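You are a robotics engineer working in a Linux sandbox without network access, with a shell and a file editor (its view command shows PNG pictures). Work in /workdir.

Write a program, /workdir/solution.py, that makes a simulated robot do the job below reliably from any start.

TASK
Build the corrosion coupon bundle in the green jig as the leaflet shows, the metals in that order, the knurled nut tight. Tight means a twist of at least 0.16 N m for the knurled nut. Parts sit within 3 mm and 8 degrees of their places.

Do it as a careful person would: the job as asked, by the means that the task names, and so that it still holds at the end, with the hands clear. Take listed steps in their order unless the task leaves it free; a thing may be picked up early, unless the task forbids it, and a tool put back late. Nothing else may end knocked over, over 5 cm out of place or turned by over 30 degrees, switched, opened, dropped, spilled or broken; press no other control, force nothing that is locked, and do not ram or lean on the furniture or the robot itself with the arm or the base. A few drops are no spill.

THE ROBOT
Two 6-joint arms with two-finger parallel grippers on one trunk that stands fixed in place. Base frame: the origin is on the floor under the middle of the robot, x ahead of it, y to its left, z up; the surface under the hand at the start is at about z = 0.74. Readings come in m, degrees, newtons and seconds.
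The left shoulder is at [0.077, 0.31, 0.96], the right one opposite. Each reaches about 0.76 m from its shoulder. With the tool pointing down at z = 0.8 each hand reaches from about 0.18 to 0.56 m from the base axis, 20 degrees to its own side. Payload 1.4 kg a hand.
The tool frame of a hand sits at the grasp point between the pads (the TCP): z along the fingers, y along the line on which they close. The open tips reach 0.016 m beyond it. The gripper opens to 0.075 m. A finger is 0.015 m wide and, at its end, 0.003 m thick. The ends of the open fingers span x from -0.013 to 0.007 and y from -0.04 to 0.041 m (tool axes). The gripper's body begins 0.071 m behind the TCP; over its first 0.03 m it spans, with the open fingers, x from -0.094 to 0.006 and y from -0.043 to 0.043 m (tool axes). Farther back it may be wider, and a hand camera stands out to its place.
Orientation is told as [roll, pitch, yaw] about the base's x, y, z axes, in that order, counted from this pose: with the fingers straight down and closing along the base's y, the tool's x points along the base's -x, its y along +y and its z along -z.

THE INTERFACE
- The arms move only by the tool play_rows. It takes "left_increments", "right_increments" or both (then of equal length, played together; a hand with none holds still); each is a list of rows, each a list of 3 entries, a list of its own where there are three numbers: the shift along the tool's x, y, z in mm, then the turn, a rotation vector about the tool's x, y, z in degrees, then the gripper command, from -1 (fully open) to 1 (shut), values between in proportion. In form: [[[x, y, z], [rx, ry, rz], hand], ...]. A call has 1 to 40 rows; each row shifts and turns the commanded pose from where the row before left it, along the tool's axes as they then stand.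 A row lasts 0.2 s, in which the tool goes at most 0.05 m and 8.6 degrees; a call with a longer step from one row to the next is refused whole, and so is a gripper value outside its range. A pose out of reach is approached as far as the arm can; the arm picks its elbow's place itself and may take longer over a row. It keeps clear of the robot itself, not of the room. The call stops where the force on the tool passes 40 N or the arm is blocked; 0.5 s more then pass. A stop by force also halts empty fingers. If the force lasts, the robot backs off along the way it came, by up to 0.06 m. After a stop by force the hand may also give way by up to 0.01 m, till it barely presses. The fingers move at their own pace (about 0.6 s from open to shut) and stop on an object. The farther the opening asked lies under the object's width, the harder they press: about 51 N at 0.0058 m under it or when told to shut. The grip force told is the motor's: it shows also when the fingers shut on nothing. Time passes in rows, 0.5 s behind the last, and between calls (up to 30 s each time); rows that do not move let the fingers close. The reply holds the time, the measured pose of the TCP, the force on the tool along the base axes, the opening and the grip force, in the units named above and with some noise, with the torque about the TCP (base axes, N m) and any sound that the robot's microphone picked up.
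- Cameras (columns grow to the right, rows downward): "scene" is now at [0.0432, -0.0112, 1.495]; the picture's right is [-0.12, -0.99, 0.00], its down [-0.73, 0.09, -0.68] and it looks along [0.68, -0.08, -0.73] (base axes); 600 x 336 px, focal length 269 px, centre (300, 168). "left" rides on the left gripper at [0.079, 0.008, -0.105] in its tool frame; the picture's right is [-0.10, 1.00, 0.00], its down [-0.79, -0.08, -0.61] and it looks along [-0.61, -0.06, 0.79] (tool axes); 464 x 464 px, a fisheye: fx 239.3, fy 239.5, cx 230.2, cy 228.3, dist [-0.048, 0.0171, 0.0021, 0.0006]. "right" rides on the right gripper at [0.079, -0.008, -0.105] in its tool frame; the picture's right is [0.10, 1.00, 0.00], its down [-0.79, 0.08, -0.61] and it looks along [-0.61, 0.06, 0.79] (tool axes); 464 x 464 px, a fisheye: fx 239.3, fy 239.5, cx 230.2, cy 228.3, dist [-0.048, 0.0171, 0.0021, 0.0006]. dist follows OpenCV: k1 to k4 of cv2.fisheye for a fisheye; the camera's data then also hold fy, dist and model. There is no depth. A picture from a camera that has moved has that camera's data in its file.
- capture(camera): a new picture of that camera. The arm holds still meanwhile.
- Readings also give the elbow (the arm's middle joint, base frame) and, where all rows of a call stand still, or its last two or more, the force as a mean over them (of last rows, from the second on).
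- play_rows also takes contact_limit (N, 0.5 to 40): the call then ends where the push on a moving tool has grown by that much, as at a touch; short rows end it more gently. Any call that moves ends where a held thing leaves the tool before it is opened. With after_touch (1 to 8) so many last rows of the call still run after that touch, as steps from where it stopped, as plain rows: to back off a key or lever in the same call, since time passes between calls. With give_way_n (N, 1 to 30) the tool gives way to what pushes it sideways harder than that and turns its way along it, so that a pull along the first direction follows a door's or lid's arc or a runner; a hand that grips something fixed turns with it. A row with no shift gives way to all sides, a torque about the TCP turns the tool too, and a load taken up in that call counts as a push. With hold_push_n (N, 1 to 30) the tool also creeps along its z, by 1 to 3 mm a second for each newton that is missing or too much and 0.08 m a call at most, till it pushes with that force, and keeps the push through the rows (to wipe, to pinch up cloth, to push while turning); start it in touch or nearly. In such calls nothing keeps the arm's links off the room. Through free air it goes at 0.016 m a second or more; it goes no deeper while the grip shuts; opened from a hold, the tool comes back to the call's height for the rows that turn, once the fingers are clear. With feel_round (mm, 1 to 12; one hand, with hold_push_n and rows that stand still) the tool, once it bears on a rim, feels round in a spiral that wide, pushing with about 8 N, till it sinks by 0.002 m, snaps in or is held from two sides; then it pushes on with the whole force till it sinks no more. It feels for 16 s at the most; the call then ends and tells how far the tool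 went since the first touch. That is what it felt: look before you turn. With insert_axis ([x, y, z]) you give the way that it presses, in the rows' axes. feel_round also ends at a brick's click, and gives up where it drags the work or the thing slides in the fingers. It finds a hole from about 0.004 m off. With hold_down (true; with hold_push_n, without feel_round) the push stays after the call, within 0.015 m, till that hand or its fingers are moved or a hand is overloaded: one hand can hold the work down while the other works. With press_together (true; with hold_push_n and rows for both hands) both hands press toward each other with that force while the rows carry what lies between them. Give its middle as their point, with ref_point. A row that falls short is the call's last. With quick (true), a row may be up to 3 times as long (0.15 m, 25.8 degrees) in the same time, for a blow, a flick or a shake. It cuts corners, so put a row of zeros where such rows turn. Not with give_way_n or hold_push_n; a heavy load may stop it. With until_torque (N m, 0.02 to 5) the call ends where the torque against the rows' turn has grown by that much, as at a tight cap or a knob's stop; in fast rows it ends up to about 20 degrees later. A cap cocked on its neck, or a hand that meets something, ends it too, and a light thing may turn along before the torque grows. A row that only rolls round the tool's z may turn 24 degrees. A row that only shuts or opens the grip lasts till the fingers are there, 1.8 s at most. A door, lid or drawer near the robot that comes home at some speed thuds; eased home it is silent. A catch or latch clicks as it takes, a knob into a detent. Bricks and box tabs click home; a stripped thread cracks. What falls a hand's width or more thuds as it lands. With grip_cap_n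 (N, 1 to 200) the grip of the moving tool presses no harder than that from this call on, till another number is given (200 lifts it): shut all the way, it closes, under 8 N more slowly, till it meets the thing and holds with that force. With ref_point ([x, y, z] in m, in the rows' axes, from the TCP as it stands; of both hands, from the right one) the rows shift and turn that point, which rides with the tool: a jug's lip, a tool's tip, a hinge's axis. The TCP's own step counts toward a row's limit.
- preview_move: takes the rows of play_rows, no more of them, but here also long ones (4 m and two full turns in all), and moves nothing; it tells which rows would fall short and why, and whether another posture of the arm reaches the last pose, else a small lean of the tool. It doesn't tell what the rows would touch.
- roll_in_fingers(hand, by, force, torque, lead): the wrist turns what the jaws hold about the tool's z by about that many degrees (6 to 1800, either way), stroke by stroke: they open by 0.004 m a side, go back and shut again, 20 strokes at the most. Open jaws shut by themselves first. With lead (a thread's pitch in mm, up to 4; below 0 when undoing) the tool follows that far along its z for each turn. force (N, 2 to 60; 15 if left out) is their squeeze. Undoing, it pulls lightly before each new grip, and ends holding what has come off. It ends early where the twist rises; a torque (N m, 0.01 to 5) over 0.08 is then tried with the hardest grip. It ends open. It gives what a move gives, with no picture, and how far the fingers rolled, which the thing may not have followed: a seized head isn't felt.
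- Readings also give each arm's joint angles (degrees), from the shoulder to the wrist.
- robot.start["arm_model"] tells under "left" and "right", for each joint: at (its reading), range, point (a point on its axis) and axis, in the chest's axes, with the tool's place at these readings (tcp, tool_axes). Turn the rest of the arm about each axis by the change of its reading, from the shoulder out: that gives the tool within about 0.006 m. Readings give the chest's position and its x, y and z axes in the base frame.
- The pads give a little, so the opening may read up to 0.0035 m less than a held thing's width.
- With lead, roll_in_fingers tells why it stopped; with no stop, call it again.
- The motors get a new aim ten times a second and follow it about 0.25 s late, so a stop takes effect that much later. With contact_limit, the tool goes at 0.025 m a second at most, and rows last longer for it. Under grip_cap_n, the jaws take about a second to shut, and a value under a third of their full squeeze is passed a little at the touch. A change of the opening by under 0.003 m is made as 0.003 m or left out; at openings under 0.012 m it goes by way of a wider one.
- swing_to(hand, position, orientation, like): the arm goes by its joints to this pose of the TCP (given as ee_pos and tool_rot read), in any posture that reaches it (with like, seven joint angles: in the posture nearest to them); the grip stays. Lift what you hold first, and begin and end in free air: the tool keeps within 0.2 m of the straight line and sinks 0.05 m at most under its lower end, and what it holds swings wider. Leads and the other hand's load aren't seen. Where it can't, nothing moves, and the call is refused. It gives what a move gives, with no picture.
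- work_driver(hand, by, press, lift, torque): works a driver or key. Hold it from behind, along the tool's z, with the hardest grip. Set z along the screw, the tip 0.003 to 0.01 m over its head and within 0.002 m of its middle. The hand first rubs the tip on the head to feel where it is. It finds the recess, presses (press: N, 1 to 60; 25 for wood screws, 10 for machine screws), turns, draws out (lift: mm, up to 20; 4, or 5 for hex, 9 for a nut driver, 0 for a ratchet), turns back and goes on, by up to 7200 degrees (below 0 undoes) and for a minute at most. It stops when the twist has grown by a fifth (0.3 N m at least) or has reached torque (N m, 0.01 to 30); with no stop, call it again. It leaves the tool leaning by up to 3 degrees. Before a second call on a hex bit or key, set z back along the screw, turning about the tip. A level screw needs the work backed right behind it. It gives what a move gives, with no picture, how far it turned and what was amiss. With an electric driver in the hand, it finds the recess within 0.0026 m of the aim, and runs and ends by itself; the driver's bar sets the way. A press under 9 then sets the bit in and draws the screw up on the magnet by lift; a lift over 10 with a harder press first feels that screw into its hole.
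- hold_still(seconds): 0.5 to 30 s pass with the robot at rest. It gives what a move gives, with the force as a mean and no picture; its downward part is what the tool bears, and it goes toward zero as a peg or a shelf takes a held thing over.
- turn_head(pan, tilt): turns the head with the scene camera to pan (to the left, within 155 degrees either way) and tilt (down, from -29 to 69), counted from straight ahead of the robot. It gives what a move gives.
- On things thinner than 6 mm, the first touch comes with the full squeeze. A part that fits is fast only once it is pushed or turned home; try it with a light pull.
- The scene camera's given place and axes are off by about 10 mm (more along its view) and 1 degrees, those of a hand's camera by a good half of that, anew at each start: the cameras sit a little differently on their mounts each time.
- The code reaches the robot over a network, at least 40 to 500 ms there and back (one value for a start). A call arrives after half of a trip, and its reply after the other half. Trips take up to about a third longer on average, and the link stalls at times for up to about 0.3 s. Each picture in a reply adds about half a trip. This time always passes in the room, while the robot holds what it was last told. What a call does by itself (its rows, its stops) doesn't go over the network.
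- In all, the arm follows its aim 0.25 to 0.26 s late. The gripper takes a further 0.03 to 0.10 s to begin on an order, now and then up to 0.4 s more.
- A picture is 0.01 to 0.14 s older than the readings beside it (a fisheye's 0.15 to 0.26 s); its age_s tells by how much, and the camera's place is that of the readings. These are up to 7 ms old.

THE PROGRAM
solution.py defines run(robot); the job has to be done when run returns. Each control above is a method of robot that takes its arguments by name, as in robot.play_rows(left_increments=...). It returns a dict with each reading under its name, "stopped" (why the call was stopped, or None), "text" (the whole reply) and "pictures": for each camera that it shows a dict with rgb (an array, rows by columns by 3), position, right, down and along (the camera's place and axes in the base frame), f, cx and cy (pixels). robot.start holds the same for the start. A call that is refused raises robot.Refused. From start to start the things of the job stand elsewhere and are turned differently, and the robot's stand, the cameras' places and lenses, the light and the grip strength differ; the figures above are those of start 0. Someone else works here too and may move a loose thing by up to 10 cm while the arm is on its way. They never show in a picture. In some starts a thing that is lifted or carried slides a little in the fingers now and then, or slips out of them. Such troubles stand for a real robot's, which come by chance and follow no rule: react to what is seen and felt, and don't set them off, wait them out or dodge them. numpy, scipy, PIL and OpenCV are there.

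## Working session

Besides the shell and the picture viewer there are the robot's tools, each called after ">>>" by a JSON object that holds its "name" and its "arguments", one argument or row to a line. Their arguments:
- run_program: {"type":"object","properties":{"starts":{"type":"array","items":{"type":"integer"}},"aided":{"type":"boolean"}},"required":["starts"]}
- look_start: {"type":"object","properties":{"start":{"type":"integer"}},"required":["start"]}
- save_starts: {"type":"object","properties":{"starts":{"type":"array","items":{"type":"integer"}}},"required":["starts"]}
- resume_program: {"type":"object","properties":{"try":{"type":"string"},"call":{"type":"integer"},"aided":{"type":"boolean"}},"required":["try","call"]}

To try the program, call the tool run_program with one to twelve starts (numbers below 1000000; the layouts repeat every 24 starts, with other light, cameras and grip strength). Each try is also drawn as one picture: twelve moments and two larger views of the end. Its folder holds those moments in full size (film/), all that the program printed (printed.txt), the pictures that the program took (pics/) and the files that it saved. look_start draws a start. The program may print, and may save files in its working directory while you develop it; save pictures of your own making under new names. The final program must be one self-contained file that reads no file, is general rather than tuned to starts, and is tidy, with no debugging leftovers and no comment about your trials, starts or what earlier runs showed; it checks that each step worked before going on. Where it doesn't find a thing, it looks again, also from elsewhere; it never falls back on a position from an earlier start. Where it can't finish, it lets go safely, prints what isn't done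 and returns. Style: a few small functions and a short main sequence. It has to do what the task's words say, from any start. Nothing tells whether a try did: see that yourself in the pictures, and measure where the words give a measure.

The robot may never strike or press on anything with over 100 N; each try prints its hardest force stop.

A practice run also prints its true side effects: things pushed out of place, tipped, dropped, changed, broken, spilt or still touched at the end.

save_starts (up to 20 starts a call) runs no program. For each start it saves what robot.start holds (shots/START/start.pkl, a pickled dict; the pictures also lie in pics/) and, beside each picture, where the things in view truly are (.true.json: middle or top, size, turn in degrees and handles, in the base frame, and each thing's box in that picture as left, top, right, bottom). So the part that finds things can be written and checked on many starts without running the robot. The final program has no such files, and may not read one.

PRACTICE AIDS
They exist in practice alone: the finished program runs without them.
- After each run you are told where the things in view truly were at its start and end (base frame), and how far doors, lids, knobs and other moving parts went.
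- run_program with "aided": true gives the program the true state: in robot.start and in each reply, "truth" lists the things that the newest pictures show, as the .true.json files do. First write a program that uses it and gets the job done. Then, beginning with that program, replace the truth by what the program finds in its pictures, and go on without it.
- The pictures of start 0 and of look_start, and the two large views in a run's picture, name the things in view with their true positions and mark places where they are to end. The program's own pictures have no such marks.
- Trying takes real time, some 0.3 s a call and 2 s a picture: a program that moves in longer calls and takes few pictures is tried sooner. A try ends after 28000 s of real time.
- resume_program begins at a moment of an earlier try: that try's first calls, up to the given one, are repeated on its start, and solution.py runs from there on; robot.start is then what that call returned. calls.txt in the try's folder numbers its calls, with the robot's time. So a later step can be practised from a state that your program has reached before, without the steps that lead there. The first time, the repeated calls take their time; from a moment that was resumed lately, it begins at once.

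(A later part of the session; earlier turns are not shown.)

```bash
cd /workdir && cat src/p3_arm.py
```

```text
# ---------------------------------------------------------------- the arms

JOINTS = [0, 1, 3, 4, 5, 6]
WIDE = 0.075
CRUISE = 0.15
FRICTION = np.array([0.15, 0.4, 0.6, 0.65, 0.55, 0.6]) * DEG
BACK_OFF = np.array([0.9, 0, 0, 0, 1.6, 2.0]) * DEG
MARGIN = np.array([3, 3, 18, 5, 5, 5]) * DEG
STRAIGHT_ELBOW = 22 * DEG
TRUNK_ROOM = 0.185
HAND_EXTREMES = np.array([(0, 0, 15), (107, 0, -122), (88, 0, -137), (-97, 0, -90), (0, 0, -200)]) * MM
FINGER = np.array([(7.37, 14.91, -31.4), (7.13, 7.51, -13.27), (6.93, 2.69, 14.34),
                   (6.29, 0.35, 14.58), (-4.85, -0.23, 12.6), (-33.3, 1.1, -18.76)]) * MM


class Chain:
    """The nominal kinematics of one arm; frame takes the base frame to the kit's."""

    def __init__(self, start, side):
        model, chest = start["arm_model"][side], np.array(start["chest position"])
        self.zero = np.radians(model["at"])[JOINTS]
        self.low, self.high = np.radians(model["range"])[JOINTS].T
        self.low[2] = STRAIGHT_ELBOW
        self.points = np.array(model["point"])[JOINTS] + chest
        self.axes = unit(np.array(model["axis"])[JOINTS])
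        self.tool = pose(Rotation.from_matrix(np.array(model["tool_axes"]).T).as_matrix(), model["tcp"] + chest)
        self.frame = pose(None, -TABLE_Z * UP)

    def forward(self, q):
        """The tool's pose and its Jacobian."""
        R, p = self.frame[:3, :3], self.frame[:3, 3]
        axes, points = np.empty((2, 6, 3))
        for k in range(6):
            axes[k], points[k] = R @ self.axes[k], R @ self.points[k] + p
            R = R @ turn(self.axes[k] * (q[k] - self.zero[k]))
            p = points[k] - R @ self.points[k]
        T = pose(R, p) @ self.tool
        return T, np.vstack([np.cross(axes, T[:3, 3] - points).T, axes.T])

    def inverse(self, T, q, margin=MARGIN, turning=0.5):
        """The joints that bring the tool nearest to T, and by how much it then misses."""
        weight = np.repeat([1, turning], 3)
        low, high = self.low + margin, self.high - margin
        q, step, least = np.clip(q, low, high), np.zeros(6), np.inf
        for _ in range(50):
            now, J = self.forward(q + step)
            miss = gap(T, now) * weight
            if np.linalg.norm(miss) < least:
                q, least = q + step, np.linalg.norm(miss)
                room = np.maximum(low - q, -0.4), np.minimum(high - q, 0.4)
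                step = lsq_linear(np.vstack([J * weight[:, None], 0.0045 * np.eye(6)]), np.r_[miss, np.zeros(6)], room, "bvls").x
            else:
                step = step / 2
            if np.abs(step).max() < 3e-5:
                break
        return q, least


class Errors:
    """How far the tool truly is from its reading: a Gaussian process that learns from pictures."""

    def __init__(self):
        self.samples, self.values, self.noises = [], [], []

    @staticmethod
    def features(q, T, J, travel):
        whole = np.eye(6)
        whole[:3, 3:] = np.cross(np.eye(3), T[:3, 3]).T
        steady = np.hstack([J * 2.2 * DEG, whole * [0.015, 0.015, 0.003, 0.003, 0.003, 0.015]])
        smooth = np.hstack([J * 0.5 * DEG, np.diag([1, 1, 1, 3, 3, 3]) * MM])
        return q, travel, steady, smooth, J * 0.2 * DEG

    @staticmethod
    def kernel(these, those):
        a, b = [[np.array(column) for column in zip(*samples)] for samples in (these, those)]
        near = np.exp(-0.5 * ((a[0][:, None] - b[0]) ** 2).sum(2) / 0.8 ** 2)
        lately = np.exp(-np.abs(a[1][:, None] - b[1]) / 2.0)
        steady, smooth, drift = (np.vstack(x) @ np.vstack(y).T for x, y in zip(a[2:], b[2:]))
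        return steady + smooth * np.kron(near, np.ones((6, 6))) + drift * np.kron(lately, np.ones((6, 6)))

    def learn(self, sample, value, noise):
        for kept, new in ((self.samples, sample), (self.values, value), (self.noises, noise)):
            kept.append(new)
            del kept[12:-30]
        self.weights = np.linalg.inv(self.kernel(self.samples, self.samples) + block_diag(*self.noises))
        self.gains = self.weights @ np.concatenate(self.values)

    def mean(self, sample):
        return self.kernel([sample], self.samples) @ self.gains if self.samples else np.zeros(6)

    def spread(self, sample):
        covariance = self.kernel([sample], [sample])
        if self.samples:
            cross = self.kernel([sample], self.samples)
            covariance = covariance - cross @ self.weights @ cross.T
        return np.sqrt(np.abs(np.diag(covariance)))


def finger_outline(opening):
    """The fingers' silhouette as their own camera sees it, in the tool frame."""
    edges = []
    for side in (-1, 1):
        corners = (FINGER + [0, opening / 2, 0]) * [1, side, 1]
        edges += [line(corners[k], corners[k + 1], n, trim)
                  for k, (n, trim) in enumerate([(10, 0.12), (10, 0.12), (3, 0.35), (4, 0.25), (14, 0.1)])]
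    return np.vstack(edges)


def finger_corners(opening):
    """Corners of convex pieces that make up the two fingers, in the tool frame."""
    cuts = [(14.6, -5, 2.7), (-13, -28, 7.5), (-31, -46, 15), (-52, -75, 25), (-71, -94, 25)]
    cuts = np.array([[(7, 0, z), (7, thick, z), (far, 3, z), (far, 0, z)] for z, far, thick in cuts]) * MM
    cuts[..., 1] += opening / 2
    return [np.vstack(cuts[k:k + 2]) * [1, side, 1] for side in (-1, 1) for k in range(4)]


def hand_points(opening):
    """Points on the fingers, the gripper's body and its camera, in the tool frame."""
    body = np.array([(x, y, z) for z in (-69, -110) for x, y in rectangle(-97, 10, -62, 62)]) * MM
    camera = np.array([(x, y, z) for y in (-24, 24) for x, z in ((10, -95), (88, -97), (107, -122), (88, -137))]) * MM
    points = []
    for corners in finger_corners(opening) + [body, camera]:
        rims = np.vstack(np.linspace(corners.reshape(2, 4, 3), np.roll(corners.reshape(2, 4, 3), 1, 1), 10).swapaxes(1, 2))
        points.append(np.vstack(np.linspace(rims[:, 0], rims[:, 1], 8)))
    return np.vstack(points)


class Arm:
    """One arm with its camera. Poses are true poses of the tool in the kit frame."""

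    def __init__(self, robot, side, kit):
        self.robot, self.side, self.kit = robot, side, kit
        self.sign = 1 if side == "left" else -1
        self.chain, self.errors = Chain(robot.start, side), Errors()
        self.q, self.travel = self.chain.zero, 0.0
        self.read(robot.start)
        self.aim, self.lag = self.q.copy(), None
        self.opening, self.held, self.grip, self.span = self.width, None, None, None
        self.mount = inv(self.reading) @ View(robot.start["pictures"][side]).T
        self.home = np.array([-35, 0, 85, 84, 90, -35]) * DEG

    def read(self, reply):
        self.reply = reply
        axes = Rotation.from_euler("xyz", reply[self.side + "_tool_rot"], degrees=True).as_matrix()
        self.reading = pose(axes @ tool_axes(0, 0), reply[self.side + "_ee_pos"])
        q = np.radians(reply[self.side + "_joint angles"])[JOINTS]
        q = self.chain.inverse(self.chain.frame @ self.reading, q, -MARGIN / 3)[0]
        self.travel += np.abs(q - self.q).max()
        self.q, self.width = q, reply[self.side + "_width"]

    @property
    def push(self):
        """The upward force on the tool, friction included."""
        return self.reply[self.side + "_contact_force"][2]

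    def sample(self, q):
        return self.errors.features(q, *self.chain.forward(q), self.travel)

    def pose_at(self, q):
        return nudged(self.chain.forward(q)[0], self.errors.mean(self.sample(q)))

    @property
    def T(self):
        return self.pose_at(self.q)

    def solve(self, T, q=None, margin=MARGIN, turning=0.5):
        """The joint readings at which the tool is nearest to T, and by how much it then misses."""
        q = self.q if q is None else q
        for _ in range(3):
            q, miss = self.chain.inverse(nudged(T, -self.errors.mean(self.sample(q))), q, margin, turning)
        return q, miss

    def reaches(self, T, margin=MARGIN):
        from_trunk = np.linalg.norm(apply(inv(self.chain.frame) @ T, HAND_EXTREMES)[:, :2], axis=1).min()
        return from_trunk > TRUNK_ROOM and self.solve(T, self.home, margin)[1] < 0.5 * MM

    def bearing(self, place):
        """The heading from the shoulder to a place."""
        x, y, _ = place - apply(self.chain.frame, self.chain.points[0])
        return np.arctan2(y, x)

    def over_table(self, x, y, z, yaw, lean):
        """A pose given in the base frame, with y and yaw (degrees) counted to this arm's own side."""
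        return self.chain.frame @ pose(tool_axes(self.sign * yaw * DEG, lean * DEG), [x, self.sign * y, TABLE_Z + z])

    def rows(self, aims, step):
        """Rows that lead the command through these joint positions."""
        rows, q, here = [], self.aim, self.chain.forward(self.aim)[0]
        grip = float(np.clip(1 - 2 * self.opening / WIDE, -1, 1))
        for aim in aims:
            ways = np.array([self.chain.forward(q + s * (aim - q))[1] @ (aim - q) for s in (0, 0.5, 1)])
            n = max(np.linalg.norm(ways[:, :3], axis=1).max() / step, np.linalg.norm(ways[:, 3:], axis=1).max() / (8.3 * DEG))
            for between in np.linspace(q, aim, int(n) + 2)[1:]:
                there = self.chain.forward(between)[0]
                move, here = inv(here) @ there, there
                rows.append((between, [(move[:3, 3] / MM).tolist(), (turn_of(move[:3, :3]) / DEG).tolist(), grip]))
            q = aim
        return rows

    def play(self, aims, step=0.035, rest=0, **options):
        """Command these joint positions in turn; False if the robot broke the move off."""
        aims = [np.clip(aim, self.chain.low + DEG, self.chain.high - DEG) for aim in aims]
        rows = self.rows(aims + (aims or [self.aim])[-1:] * rest, step)
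        for first in range(0, len(rows), 40):
            joints, chunk = zip(*rows[first:first + 40])
            self.read(self.robot.play_rows(**{self.side + "_increments": list(chunk)}, **options))
            broken_off = self.reply["stopped"] or "as far as the arm can" in self.reply["text"]
            self.aim = self.q.copy() if broken_off else joints[-1]
            if broken_off: note("BROKEN OFF", self.reply["stopped"] or self.reply["text"][-400:], self.T[:3, 3] / MM, self.q / DEG)  #DEV
            if self.held and not self.grips(self.span):
                note("LOST", self.held.name, self.width / MM, self.T[:3, 3] / MM)  #DEV
                raise Mislaid(f"the {self.held.name} slipped from the fingers")
            if broken_off:
                return False
        return True

    def grips(self, span):
        return abs(self.width + 1.5 * MM - span) < 2.5 * MM

    def set_opening(self, opening, **options):
        self.opening = opening
        self.play([], rest=1, **options)

    def move(self, T, height=CRUISE):
        """Travel to T in free air, with the tool at this height on the way, or higher if it is stopped there."""
        if not any(self.play(self.way_to(T, height + more), rest=2) for more in (0, 0.06)):
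            raise Trouble(f"the {self.side} arm was stopped on its way")
        self.aim = self.q + np.clip(self.aim - self.q, -1.6 * FRICTION, 1.6 * FRICTION)
        self.lag = None

    def go_home(self):
        if np.abs(self.q - self.home).max() > 5 * DEG:
            self.move(self.pose_at(self.home))

    def way_to(self, T, height):
        here, goal = self.T, self.solve(T, self.solve(T, self.home)[0], turning=0.05)[0]
        raised = [self.solve(shifted(A, UP * s * max(0, height - A[2, 3])), q, turning=0.05)[0]
                  for A, q in ((here, self.q), (T, goal)) for s in (0.5, 1)]
        way = [raised[0]]
        for q in np.linspace(raised[1], raised[3], 5):
            A = self.pose_at(q)
            way.append(q if A[2, 3] > height - 0.005 else self.solve(shifted(A, UP * (height - A[2, 3])), q, turning=0.05)[0])
        return [q for q in way + [raised[2]] if np.abs(q - self.q).max() > DEG] + [goal]

    def settle(self, T, lift=0.015):
        """Come to T from above, each joint always from the same side, so that its friction lag repeats."""
        q = self.solve(T, None, MARGIN / 2, 0.1)[0]
        up = self.solve(shifted(T, UP * lift), q, MARGIN / 2, 0.1)[0] - q
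        first = self.lag is None
        if first:
            self.lag = np.where(BACK_OFF > 0, -1, np.clip(up / (2 * DEG), -1, 1)) * FRICTION
        aim = q - self.lag
        self.play([self.aim + up * (self.T[2, 3] < T[2, 3] + lift / 2), aim + up - BACK_OFF, aim + up - BACK_OFF / 2]
                  + list(np.linspace(aim + up, aim, 6)), 0.012, rest=2)
        self.lag += (self.q - self.aim - self.lag) * (0.9 if first else 0.5)

    def shift(self, by, step=0.005, **options):
        """Move the command along a straight line."""
        T, n = self.T, int(np.linalg.norm(by) / 0.015) + 1
        joints = [self.q]
        for k in range(1, n + 1):
            joints.append(self.solve(shifted(T, np.multiply(by, k / n)), joints[-1], MARGIN / 2, 0.1)[0])
        return self.play([self.aim + q - self.q for q in joints[1:]], step, **options)

    def touch_down(self, most, free_push):
        """Lower the hand in small steps till something bears it; free_push is what it reads in free air."""
        limit = np.clip(free_push, 1, 3) + 3
        for _ in range(round(most / 0.002)):
            if self.push < limit:
                self.shift(-UP * 0.002, 0.002)
        touches = self.push >= limit
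        if self.push > limit + 12:
            self.shift(UP * 0.001)
        return touches

    def snap(self):
        """A picture from the hand, with the hand itself masked."""
        view = View(self.robot.capture(camera=self.side)["pictures"][self.side])
        view.T = self.mount
        view.bare = view.free.copy()
        for corners in finger_corners(self.width):
            view.hide(corners)
        view.hide(np.array([(x, y, z) for x, z in ((0.009, -0.065), (0.02, -0.15)) for y in (-0.06, 0, 0.06)]))
        view.T = self.T @ self.mount
        keep(self, view)  #DEV
        return view

    def look(self):
        view = self.snap()
        self.locate(view)
        return view

    def calibrate(self):
        """Find how the camera sits on the hand from pictures of the fingers at two openings."""
        shots = []
        for opening in (0.02, WIDE):
            self.opening = opening
            self.play([], rest=6)
            view = self.snap()
            view.T, view.free = self.mount, view.bare
            shots.append((view, finger_outline(self.width)))
        spread = np.array([4, 4, 4, 7, 7, 7]) * MM
        x = search_pose(view, shots[-1][1], spread)
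        x, _, share = fit_edges([(view, lambda x, edges=edges: placed(self.mount @ inv(nudged(self.mount, x)), edges))
                                 for view, edges in shots], spread, x)
        note("mount", round(share, 2), x / MM)  #DEV
        if share > 0.7:
            self.mount = nudged(self.mount, x)
        return share > 0.7

    def locate(self, view):
        """Set the view's pose by the kit's edges and learn the arm's error from it, if enough of them show and fit."""
        sample = self.sample(self.q)
        T, spread = self.T, self.errors.spread(sample) + np.array([1, 1, 1, 5, 5, 5]) * MM
        outline = self.kit.outline(view.T[:3, 3])
        seen = view.shows(view.pixels(outline[:, 0])).sum()
        if seen < 40:
            return
        for search in range(3 if seen > 110 else 1):
            view.T = T @ self.mount
            if search or spread[:3].max() > 4 * MM:
                view.T = nudged(view.T, search_pose(view, outline, spread * max(1, search)))
            first = view.T @ inv(self.mount)
            outline = self.kit.outline(view.T[:3, 3])
            x, covariance, share = fit_edges([(view, lambda x: placed(first @ inv(nudged(first, x)), outline))], spread)
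            note("locate", search, round(share, 2), seen, gap(nudged(first, x), T) / MM, spread[:3] / MM, np.sqrt(np.diag(covariance))[:3] / MM)  #DEV
            if share > (0.55 if self.errors.samples else 0.7):
                floor = np.diag(np.array([0.1, 0.1, 0.1, 1, 1, 1]) * MM) ** 2
                self.errors.learn(sample, gap(nudged(first, x), self.chain.forward(self.q)[0]), 4 * covariance + floor)
                break
        view.T = self.T @ self.mount
        keep(self, view, outline)  #DEV
```

```bash
cd /workdir && cat src/p5_task.py
```

```text
# ---------------------------------------------------------------- finding things

ORDER = ["copper coupon", "lead coupon", "brass coupon", "iron coupon", "aluminium coupon"]
LOOKOUTS = [(0.43, 0.11, 0.17, -15, 0), (0.53, 0.02, 0.17, -45, 33), (0.55, 0.10, 0.17, -15, 27), (0.50, 0.26, 0.16, -30, 15),
            (0.57, 0.36, 0.17, 5, 25), (0.43, 0.42, 0.17, 10, 0), (0.33, 0.22, 0.16, -10, 0)]
FAR_LOOKOUTS = [(0.63, 0.22, 0.16, 0, 42), (0.60, 0.48, 0.16, 25, 40), (0.36, 0.56, 0.16, 45, 10)]


def find_kit(robot, arms, kit):
    """Find the jig and racks with the head camera and make theirs the frame of both arms."""
    picture = robot.start["pictures"]["scene"]
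    for pan in (0, -25, 25, None):
        view = View(picture)
        view.T[2, 3] -= TABLE_Z
        found = kit_in_scene(view, kit)
        if found is not None:
            for arm in arms:
                arm.chain.frame = inv(found) @ arm.chain.frame
            return
        if pan is not None:
            robot.turn_head(pan=pan, tilt=55)
            picture = robot.capture(camera="scene")["pictures"]["scene"]
    raise Trouble("the jig was not found")


def get_ready(arm):
    """Calibrate the hand's camera, then learn roughly how far the arm is off from a place that shows the jig well."""
    for reach in (0.26, 0.3, 0.22):
        arm.move(arm.over_table(reach, 0.32, 0.13, 20, 0), 0.13)
        if arm.calibrate():
            break
    else:
        raise Trouble(f"the {arm.side} camera does not show the fingers")
    for lookout in 2 * LOOKOUTS[:3]:
        arm.move(arm.over_table(*lookout))
        arm.look()
        if arm.errors.samples:
            return
    raise Trouble(f"the {arm.side} camera does not show the jig")


def use(arm, arms):
    """Send the other arm home, out of this one's way."""
    for other in arms:
        if other is not arm:
            other.go_home()
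    return arm


def enlist(kit, part, views):
    part.colour = part.shade([views[k] for k in nearest(views, part.middle())], part.P)
    kit.loose.append(part)


def take_stock(views, kit):
    """Add the spacers and the nut that are not yet known to the loose parts."""
    for ring in (Nut, Spacer):
        needed = ring.count - sum(isinstance(part, ring) for part in kit.built)
        for part in new_rings(views, kit, ring, 0.6)[:needed]:
            note("stock", part.name, part.P[:3, 3] / MM, round(part.share, 2))  #DEV
            enlist(kit, part, views)


def survey(arms, lookouts):
    """Look the table over from these places with either hand."""
    views = []
    for arm, lookout in product(arms, lookouts):
        arm.opening = WIDE
        use(arm, arms).move(arm.over_table(*lookout))
        views.append(arm.look())
    return views


def name_coupons(coupons):
    """Tell the metals apart: the three grey ones by their brightness, the two others by their hue."""
    red, green, blue = np.transpose([coupon.colour for coupon in coupons])
    grey, warm = np.split(np.argsort(red - blue), [3])
    hue = np.arctan2(*(tint[warm] - np.median(tint[grey]) for tint in (red - green, green - blue)))
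    note("colours", (red - blue) * 100, hue / DEG, green * 100)  #DEV
    for metal, k in zip(("iron", "lead", "aluminium", "brass", "copper"), [*grey[green[grey].argsort()], *warm[hue.argsort()]]):
        coupons[k].name = metal + " coupon"


def find_again(arm, kit, part, wide=False):
    """Look at a part from close by and bring its pose up to date; wide looks farther round it."""
    view, guesses = arm.look(), [part.P]
    kit.mask(view, part)
    spread = (0.7, 0.7, 0.7, 3, 3, 3) if not part.stands else (2, 2, 1.5, 1, 1, 1) if isinstance(part, Ring) else (1.5, 1.5, 0.3, 3, 3, 40)
    if (wide or isinstance(part, Ring)) and part.stands and not part.racked():
        around_it = (8, 8, 0, 0, 0, {Rod: 250, Plate: 80}.get(type(part), 0)) if wide else (2, 2, 2.5, 0, 0, 0)
        guesses += [best_near([view], [edge_maps(view, blur)], part, part.P, around_it, tries=3000)[1] for blur in (1, 1.5, 2.5)]
    fits = [part.fit([view], guess, spread) for guess in guesses if guess is part.P or not kit.explains(part, guess)]
    P, share = max(fits, key=lambda fit: fit[1] - 15 * np.linalg.norm((fit[0] - part.P)[:3, 3]))
    if share < 0.35 and not part.misses(part.P):
        note("GONE", part.name, part.P[:3, 3] / MM, share)  #DEV
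        raise Mislaid(f"the {part.name} has gone")
    if share > 0.4 and not (isinstance(part, Rod) and part.racked()):
        part.P = P


def seat_of(part, kit):
    return {Rod: POCKET_FLOOR, Nut: THREAD_START}.get(type(part), JIG_TOP + sum(below.height for below in kit.built[1:]))


def search(arms, kit, lost, least=0.11):
    """Look for a lost part, which may have fallen into its seat, and for neighbours that it has knocked away."""
    views, near = survey(arms, LOOKOUTS), lost.lost_at
    close = [part for part in kit.loose if np.linalg.norm((part.middle() - near)[:2]) < 0.1]
    note("NEIGHBOURS", [(part.name, round(fit_in_place(views, part)[1], 2)) for part in close])  #DEV
    missing = [lost] + [part for part in close if fit_in_place(views, part)[1] < 0.35]
    while missing:
        _, P, part = max(((*whereabouts(views, kit, part, near, least if part is lost else 0.11), part) for part in missing),
                         key=lambda found: found[0])
        missing.remove(part)
        if P is not None:
            lay_down(kit, part, P)
            part.astray = True
            note("FOUND", part.name, part.middle() / MM, "axis", np.round(part.P[:3, 2] * 100), truth_of(None, part.P))  #DEV
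            if part is lost:
                seated = part.P[2, 2] > 0.99 and np.linalg.norm(part.P[:3, 3] - UP * seat_of(part, kit)) < 3.5 * MM
                kit.lost.remove(part)
                (kit.built if seated else kit.loose).append(part)


def look_further(arms, kit, wanted):
    """Look the whole table over; if that shows nothing new, search once more for what is lost."""
    known = len(kit.loose)
    take_stock(survey(arms, LOOKOUTS + FAR_LOOKOUTS), kit)
    lost = [part for part in kit.lost if wanted in (part, type(part))]
    if lost and len(kit.loose) == known:
        search(arms, kit, lost[-1], 0.06)


# ---------------------------------------------------------------- planning a grasp

TIP = np.array([6.5, 0, 14.6]) * MM
PAD = np.array([(x, 0, z) for z in np.arange(0, 14.7, 0.4) for x in np.arange(-16, 6.6, 0.5)
                if z < min(13.45 + 0.175 * x, 18 + 1.1 * x)]) * MM
FINGER_ROOM = 5 * MM
STEEPEST = 33 * DEG

# The tool takes the part at T, closing on span; lands: with its tips on what the part rests on.
# It then holds it over the jig with the heading yaw or, if that is None, lays it on the free table.
# With a pull it only bears on the part at T and draws it that far.
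Plan = namedtuple("Plan", "cost arm part T span lands yaw pull", defaults=[None] * 7)


def cheapest(*plans):
    return min((Plan(np.inf), *plans), key=lambda plan: plan.cost)


def grasp(part, place, yaw, lean):
    """The tool's pose for holding a part that stands at this place."""
    R = tool_axes(yaw, lean)
    tips = max(part.tips, -place[2]) if part.tips else 0
    behind = part.behind - (0 if tips else lean / (10 * DEG) * MM)
    return pose(R, place + UP * tips - heading(yaw) * behind - R @ TIP)


def pinch(R, point, depth):
    """The pose with axes R at which the pads cover a point and reach that deep below it."""
    pad = PAD @ R.T
    return pose(R, point - pad[np.abs(pad[:, 2] - pad[:, 2].min() - depth) < 0.7 * MM].mean(0))


def mouth(part):
    """Where a part's origin is as it begins to enter the pocket or to go over the rod."""
    return UP * (JIG_TOP if isinstance(part, Rod) else ROD_TOP)


def crowding(kit, part, T, span):
    """The cost of the opened hand at T being near to anything but this part; infinite if it touches."""
    points = apply(T, hand_points(span + 2 * FINGER_ROOM))
    behind = points[np.linalg.norm(points - T[:3, 3], axis=1) > 0.05]
    free = min(kit.clearance(points, [part]), behind[:, 2].min())
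    return np.inf if free < 0 else 5 * max(0, 6 - free / MM)


def blindness(arm, kit, part, T):
    return 0 if kit.in_sight(part, apply(shifted(T, UP * 0.012), arm.mount[:3, 3])) else 100


def best_heading(arm, kit, part, place, yaws, lean, over=0.0):
    """Of these headings the one that suits the arm best, with its cost; the cost is infinite if none does."""
    best = (np.inf, None)
    for off, yaw in sorted((abs(wrap(yaw - arm.bearing(place))), wrap(yaw)) for yaw in yaws):
        cost, T = 0.08 * off / DEG, grasp(part, place, yaw, lean)
        if cost < best[0] and off < 115 * DEG and arm.reaches(shifted(T, UP * over)):
            cost += crowding(kit, part, T, part.span) + (0 if over else blindness(arm, kit, part, T))
            best = min(best, (cost, yaw), key=lambda costed: costed[0])
    return best


def plan_to_jig(arms, kit, part):
    """The best way for one arm to take a standing part and hold it over the jig."""
    best, place = Plan(np.inf), part.P[:3, 3]
    yaws = yaw_of(part.P) + np.array([0, np.pi]) if isinstance(part, Plate) else np.arange(-180, 180, 15) * DEG
    for lean, arm in product(np.arange(6 * DEG, STEEPEST + 0.01, 3 * DEG), arms):
        if lean / DEG > best.cost or not part.stands:
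            break
        cost, yaw = best_heading(arm, kit, part, place, yaws, lean)
        if cost < np.inf:
            ends = {Plate: [0], Rod: yaw - yaw_of(part.P) + np.arange(6) * np.pi / 3}.get(type(part), yaws)
            more, end = best_heading(arm, kit, part, mouth(part) + UP * 0.003, ends, lean, 0.015)
            lands = place[2] < 8 * MM and not isinstance(part, Rod)
            best = cheapest(best, Plan(lean / DEG + cost + more, arm, part, grasp(part, place, yaw, lean), part.span, lands, end))
    return best


def free_middle(arm, kit):
    """A free place of the table that both arms reach."""
    grid = [apply(arm.chain.frame, [x, y, TABLE_Z]) * [1, 1, 0] for x in (0.36, 0.33, 0.39) for y in np.arange(-0.12, 0.13, 0.03)]
    return max(grid, key=lambda p: min(kit.clearance(p + [[0, 0, 0.005], [-0.06, 0, 0.03]]), 0.06) - 0.1 * np.linalg.norm(p - grid[4]))


def landing(arm, kit, part, grip, span, place):
    """How to set a part, held by grip, upright at a place or else on its side: a cost and the tool's pose.

    A plate's length, and the axis of a part on its side, are to lie across the robot's way.
    """
    endwise = abs(grip[1, 2]) > 0.7
    for tilt, slack in ((0, part.steady), (-np.pi / 2, 15 * DEG), (np.pi / 2, 15 * DEG))[2 * endwise:]:
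        wanted = wrap(np.arctan2(-grip[0, 2], -grip[2, 2]) + tilt, np.pi if part.two_sided else 2 * np.pi) * (not endwise)
        leans = [np.clip(wanted, -most, most) for most in np.array([66, 54, 42, 30, 18]) * DEG]
        yaws = [-90, 90] if tilt and not endwise or isinstance(part, Plate) and span < part.span else [0]
        if not tilt and not isinstance(part, Plate):
            yaws = arm.bearing(place) / DEG + np.array([0, -30, 30, -60, 60, -90, 90, -135, 135])
        for lean, yaw in product((lean for lean in dict.fromkeys(leans) if abs(lean - wanted) < slack), yaws):
            T = pose(tool_axes(yaw * DEG, lean))
            hull = apply(T @ grip, part.hull())
            T[:3, 3] = place - [*hull[:, :2].mean(0), min(hull[:, 2].min(), apply(T, PAD)[:, 2].min())]
            if arm.reaches(T) and arm.reaches(shifted(T, UP * 0.03)) and crowding(kit, part, T, span) < 20:
                return (0.5 * abs(lean - wanted) + 1.5 * max(0, abs(lean) - 51 * DEG)) / DEG + 120 * bool(tilt), T
    return np.inf, None


def plan_to_middle(arms, kit, part):
    """The best way to take up a part, however it lies, and to set it right where both arms reach it."""
    ways = []
    for (point, closing, span, cost), arm, lean in product(part.pinches(), arms, np.arange(-42, 52, 3) * DEG):
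        point, closing = apply(part.P, point), part.P[:3, :3] @ closing
        yaw, slope = np.arctan2(-closing[0], closing[1]), np.arcsin(closing[2])
        off = abs(wrap(yaw - arm.bearing(point)))
        if abs(slope) < 27 * DEG and off < (115 if lean > 0 else 150) * DEG:
            cost += (abs(lean - 6 * DEG) + 1.5 * abs(slope) + 0.08 * off) / DEG
            ways.append((cost, arm, turn(heading(yaw) * slope) @ tool_axes(yaw, lean), point, span))
    best, middle = Plan(np.inf), free_middle(arms[0], kit)
    for cost, arm, R, point, span in sorted(ways, key=lambda way: way[0]):
        T = pinch(R, point, 4 * MM)
        if cost > best.cost or not arm.reaches(T):
            continue
        below = kit.drop(apply(T, np.vstack([hand_points(span + 2 * spare) for spare in (0, FINGER_ROOM)])), [part])
        if below < -3.6 * MM:
            continue
        lands = below < 5 * MM
        T = pinch(R, point, 4 * MM + below * lands)
        cost += crowding(kit, part, shifted(T, UP * 0.004 * lands), span) + blindness(arm, kit, part, T) + 8 * max(0, -below / MM - 2.5)
        if cost < best.cost:
            cost += landing(arm, kit, part, inv(T) @ part.P, span, middle)[0]
            best = cheapest(best, Plan(cost, arm, part, T, span, lands))
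    return best


def plan_to_draw(arms, kit, part):
    """The best way to draw a part nearer over the table, under the lower finger of the open hand rolled on its side."""
    best, middle, hull = Plan(np.inf), part.middle(), apply(part.P, part.hull())
    if hull[:, 2].min() > 8 * MM:
        return best
    for way, lean, off, side, arm in product((50, 30), range(54, 71, 4), range(-30, 31, 10), (-1, 1), arms):
        yaw, cost = arm.bearing(middle) + off * DEG, lean + 0.3 * abs(off) - way
        R, pull = tool_axes(yaw, lean * DEG, side * np.pi / 2), -heading(yaw) * way * MM
        rim = [*middle[:2], hull[:, 2].max()] + heading(yaw) * (((hull - middle) @ heading(yaw)).max() + 3 * MM)
        T = pose(R, rim - R @ [MM, side * (WIDE / 2 + 2.7 * MM), TIP[2]])
        if cost < best.cost and kit.clearance(np.vstack(np.linspace(hull, hull + pull, 6)[2:]), [part]) > 0.01 and arm.reaches(T, 0.7 * MARGIN):
            cost += max(crowding(kit, part, shifted(T, s * pull), WIDE - 2 * FINGER_ROOM) for s in (0, 0.5, 1))
            best = cheapest(best, Plan(cost + blindness(arm, kit, part, T), arm, part, T, pull=pull))
    return best


def best_plan(arms, kit, wanted):
    """A wanted part that has gone astray comes first; last, other strays that may cover it are cleared away."""
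    parts = [part for part in kit.loose if wanted in (part, type(part))]
    strays = [part for part in kit.loose if part.astray]
    choices = [*product(([part for part in strays if part in parts], parts), (plan_to_jig, plan_to_middle, plan_to_draw)),
               ([part for part in strays if part not in parts], plan_to_middle)]
    plans = (cheapest(*(planner(arms, kit, part) for part in group)) for group, planner in choices)
    return next((plan for plan in plans if plan.cost < np.inf), None)


# ---------------------------------------------------------------- handling

SLIDES = (3, 6, 9)


def come_over(kit, plan, height):
    """Bring the hand to rest that high over its planned place on the part; returns that place in the part's frame."""
    arm, part = plan.arm, plan.part
    hold = inv(part.P) @ plan.T
    arm.move(shifted(plan.T, UP * 0.05))
    find_again(arm, kit, part, wide=True)
    for _ in range(4):
        arm.settle(shifted(part.P @ hold, UP * height))
        find_again(arm, kit, part)
        note("hover", gap(arm.T, shifted(part.P @ hold, UP * height)) / MM)  #DEV
        if np.linalg.norm((arm.T - part.P @ hold)[:2, 3]) < 2 * MM:
            break
    return hold


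def draw_nearer(kit, plan):
    arm, part = plan.arm, plan.part
    arm.opening = WIDE
    come_over(kit, plan, 0.01)
    arm.touch_down(0.02, arm.push)
    note("bears", gap(arm.T, plan.T) / MM, arm.push)  #DEV
    arm.shift(plan.pull)
    note("drawn", gap(arm.T, plan.T) / MM, arm.push)  #DEV
    arm.shift(UP * 0.03, rest=2)
    part.P = shifted(part.P, plan.pull)
    find_again(arm, kit, part, wide=True)
    note("now", part.P[:3, 3] / MM, truth_of(arm, part.P))  #DEV


def pick_up(kit, plan):
    arm, part = plan.arm, plan.part
    rises = apply(part.P, part.hull())[:, 2].max() - apply(plan.T, PAD)[:, 2].min()
    wide = arm.opening = plan.span + 2 * FINGER_ROOM + 0.014 * (isinstance(part, Rod) and part.stands)
    hold = come_over(kit, plan, min(rises, 0.013) + 0.003)
    free_push = arm.push
    arm.shift((part.P @ hold - arm.T)[:3, 3] + UP * 0.002 * plan.lands, 0.003)
    if plan.lands:
        arm.touch_down(0.014, free_push)
    elif (arm.T - part.P @ hold)[2, 3] > 1.2 * MM:
        arm.shift((part.P @ hold - arm.T)[:3, 3], 0.003)
    arm.set_opening(0)
    note("gripped", round(arm.width / MM, 1), arm.push, apply(arm.T, TIP) / MM, part.P[:3, 3] / MM)  #DEV
    if not arm.grips(plan.span):
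        arm.set_opening(wide)
        raise Mislaid(f"the fingers missed the {part.name}")
    view = arm.look()
    P = shifted(part.P, UP * ((arm.T - part.P @ hold)[2, 3] - 0.9 * MM if plan.lands else 0.4 * MM))
    if part.stands:
        P = upright(P[:3, 3], yaw_of(arm.T @ pose(tool_axes(0, 0)) if isinstance(part, Ring) else P))
    arm.held, arm.grip, arm.span = part, inv(arm.T) @ P, plan.span
    arm.grip[1, 3] -= part.middle(arm.grip)[1]
    if plan.yaw is not None:
        check_hold(arm, view, play=0.1 if isinstance(part, Rod) and part.racked() else 1)
    kit.loose.remove(part)
    kit.pegs = [peg for peg in kit.pegs if np.linalg.norm(peg - part.P[:3, 3]) > 0.01]
    arm.shift(UP * 0.025)


def check_hold(arm, view, slides=(), play=1.0):
    """Measure how the held part lies in the fingers, where it may have slid down by these millimetres; as Part.fit."""
    part, P = arm.held, arm.T @ arm.grip
    across, tilt = (1.5, 10) if isinstance(part, Rod) else (0.1, 3)
    fits = [part.fit([view], P, np.array([1.5, across, 0.1, tilt, tilt, 20]) * play)]
    fits += [part.fit([view], shifted(P, -UP * slide * MM), (0.4, across / 3, 1.5, tilt, tilt, 20)) for slide in slides]
    P, share = max(fits, key=lambda fit: fit[1] + 0.08 * (fit is fits[0]))
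    arm.grip = inv(arm.T) @ P
    note("hold", round(share, 2), arm.grip[:3, 3] / MM, truth_of(arm, P), "" if P is fits[0][0] else "SLID")  #DEV
    return P, share


def put_down(arm, kit):
    """Set the held part on the free table."""
    part = arm.held
    T = landing(arm, kit, part, arm.grip, arm.span, free_middle(arm, kit))[1]
    if T is None:
        raise Trouble(f"there is no way to put the {part.name} down")
    arm.move(shifted(T, UP * 0.035), CRUISE + 0.06 * isinstance(part, Rod))
    arm.look()
    arm.settle(shifted(T, UP * 0.012))
    arm.touch_down(0.03, arm.push)
    note("put down", gap(arm.T, T) / MM, arm.push, np.round((arm.T @ arm.grip)[:3, 2] * 100))  #DEV
    P, arm.held = arm.T @ arm.grip, None
    lay_down(kit, part, upright(part.middle(P) * [1, 1, 0], yaw_of(P)) if abs(P[2, 2]) > 0.5 else P)
    part.astray, part.missed_at = not part.stands, ()
    kit.loose.append(part)
    arm.set_opening(min(arm.span + 0.024, WIDE))
    arm.shift(UP * 0.03)


def enter(arm, yaw):
    """Bring the held part some way into the pocket or onto the rod, varying the aim where it is blocked; False if all fails."""
    part, aim = arm.held, mouth(arm.held)
    turned = yaw + yaw_of(arm.T @ arm.grip) - yaw_of(arm.T @ pose(tool_axes(0, 0)))
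    if not isinstance(part, Ring):
        turned -= wrap(turned, np.pi / 3 if isinstance(part, Rod) else np.pi)

    def hand_for(place):
        return upright(place, turned + twist) @ inv(arm.grip)

    for attempt in range(15):
        if attempt % 3 == 0:
            vary = (0, 1, -1, 2, -2)[attempt // 3]
            twist = vary * 10 * DEG * isinstance(part, Rod)
            arm.move(hand_for(mouth(part) + UP * 0.022), 0 if attempt else CRUISE + max(0, part.tips - 0.02))
            view = arm.look()
            if check_hold(arm, view, SLIDES)[1] < 0.5 and isinstance(part, Nut):
                return False
            if not isinstance(part, Rod):
                P, share = RodTip(aim).fit([view], upright(mouth(part)), (1.5, 1.5, 0.1, 10, 10, 1), (4, 2, 2))
                aim = (P[:3, 3] if share > 0.68 else mouth(part)) + heading(yaw) * vary * 1.4 * MM
        for rise in (0.0045 if attempt % 3 else 0.007, 0.0045, 0.0055):
            arm.settle(hand_for(aim + UP * rise))
            P = check_hold(arm, arm.look(), SLIDES)[0]
            note("over", (P[:3, 3] - aim) / MM, turn_of(P[:3, :3] @ turn(-UP * (turned + twist))) / MM)  #DEV
            if np.linalg.norm(P[:2, 3] - aim[:2]) < 1.2 * MM and P[2, 3] < aim[2] + 6.5 * MM:
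                break
        free_push = arm.push
        arm.shift(aim - UP * 0.002 - P[:3, 3], 0.002)
        for _ in range(6):
            off = (arm.T @ arm.grip)[:3, 3] - aim
            if off[2] < -5.5 * MM or np.hypot(*off[:2]) > 3.2 * MM or arm.touch_down(0.002, free_push):
                break
        off = (arm.T @ arm.grip)[:3, 3] - aim
        note("entered", attempt, off / MM, arm.push)  #DEV
        if np.hypot(*off[:2]) < 4 * MM:
            if off[2] < -3.5 * MM:
                return True
            view = arm.look()
            P = arm.T @ arm.grip
            arm.grip = inv(arm.T) @ shifted(P, UP * 0.6 * (aim[2] - 0.6 * MM - P[2, 3]))
            check_hold(arm, view)
        note("BLOCKED", ((arm.T @ arm.grip)[:3, 3] - aim) / MM)  #DEV
    return False


def build_in(arm, kit):
    """Lower the part that has entered to its place in the bundle, let go and see that it is there: a plate hides its spacer."""
    part, seat = arm.held, seat_of(arm.held, kit)
    P, arm.held = arm.T @ arm.grip, None
    down, fingers = P[2, 3] - seat - 2 * MM, apply(arm.T, hand_points(part.span + 6 * MM))
    down = min([drop for drop in np.arange(0, down, 0.002) if kit.clearance(fingers - UP * drop, kit.built[:1]) < 2 * MM] + [down])
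    if down > MM:
        arm.shift(-UP * down, 0.004, contact_limit=8)
    note("lowered", (arm.T @ arm.grip)[:3, 3] / MM, round((P[2, 3] - down - (arm.T @ arm.grip)[2, 3]) / MM, 1), round(seat / MM), arm.push)  #DEV
    arm.set_opening(part.span + 6 * MM)
    arm.shift(UP * (ROD_TOP + 0.014 - apply(arm.T, TIP)[2]), 0.012, rest=2)
    view, least = arm.look(), 0.33 if isinstance(part, Plate) else 0.5
    if isinstance(part, Plate) and isinstance(kit.built[-1], Spacer):
        least = max(least, kit.built[-1].fit([view], kit.built[-1].P, (1, 1, 0.3, 5, 5, 1))[1] - 0.08)
    part.P, share = part.fit([view], upright(UP * seat, yaw_of(P)), (1, 1, 0.3, 5, 5, 50))
    note("SEATED", part.name, round(share, 2), truth_of(arm, part.P), round(least, 2))  #DEV
    if share < least:
        raise Mislaid(f"the {part.name} is not in its seat")
    kit.built.append(part)


def recover(arms, kit, arm, part):
    """Let go, back away and look for a part that was missed or lost."""
    if arm.held or not part.astray or part.lost_at is None:
        part.lost_at = part.middle(arm.T @ arm.grip if arm.held else None)
    arm.held, part.missed_at = None, part.missed_at + (part.middle(),)
    arm.set_opening(max(arm.opening, arm.width, part.span + 2 * FINGER_ROOM))
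    arm.shift(UP * max(0.01, 0.13 - arm.T[2, 3]), 0.02, rest=2)
    kit.loose = [other for other in kit.loose if other is not part]
    kit.lost.append(part)
    search(arms, kit, part)


def carry_out(arms, kit, plan):
    note("DRAW" if plan.pull is not None else "FERRY" if plan.yaw is None else "PLAN", plan.part.name, plan.part.P[:3, 3] / MM, plan.arm.side, round(plan.cost), "lean/yaw/end", np.degrees([np.arccos(-plan.T[2, 2]), np.arctan2(plan.T[1, 2], plan.T[0, 2]), plan.yaw or 0]), round((plan.span or 0) / MM), plan.lands)  #DEV
    arm = use(plan.arm, arms)
    try:
        if plan.pull is not None:
            return draw_nearer(kit, plan)
        pick_up(kit, plan)
        if plan.yaw is not None and enter(arm, plan.yaw):
            build_in(arm, kit)
        else:
            put_down(arm, kit)
    except Mislaid:
        recover(arms, kit, arm, plan.part)


def fit_part(arms, kit, wanted):
    """Build in the wanted part, or of the wanted kind the one that is easiest to bring to the jig."""
    built, looks = len(kit.built), 0
    for _ in range(18):
        plan = best_plan(arms, kit, wanted)
        if plan is not None:
            carry_out(arms, kit, plan)
        elif looks < 2:
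            look_further(arms, kit, wanted)
            looks += 1
        else:
            raise Trouble(f"no {wanted.name} was found where the fingers can take it")
        if len(kit.built) > built:
            return
    raise Trouble(f"the {wanted.name} could not be brought to the jig")
```

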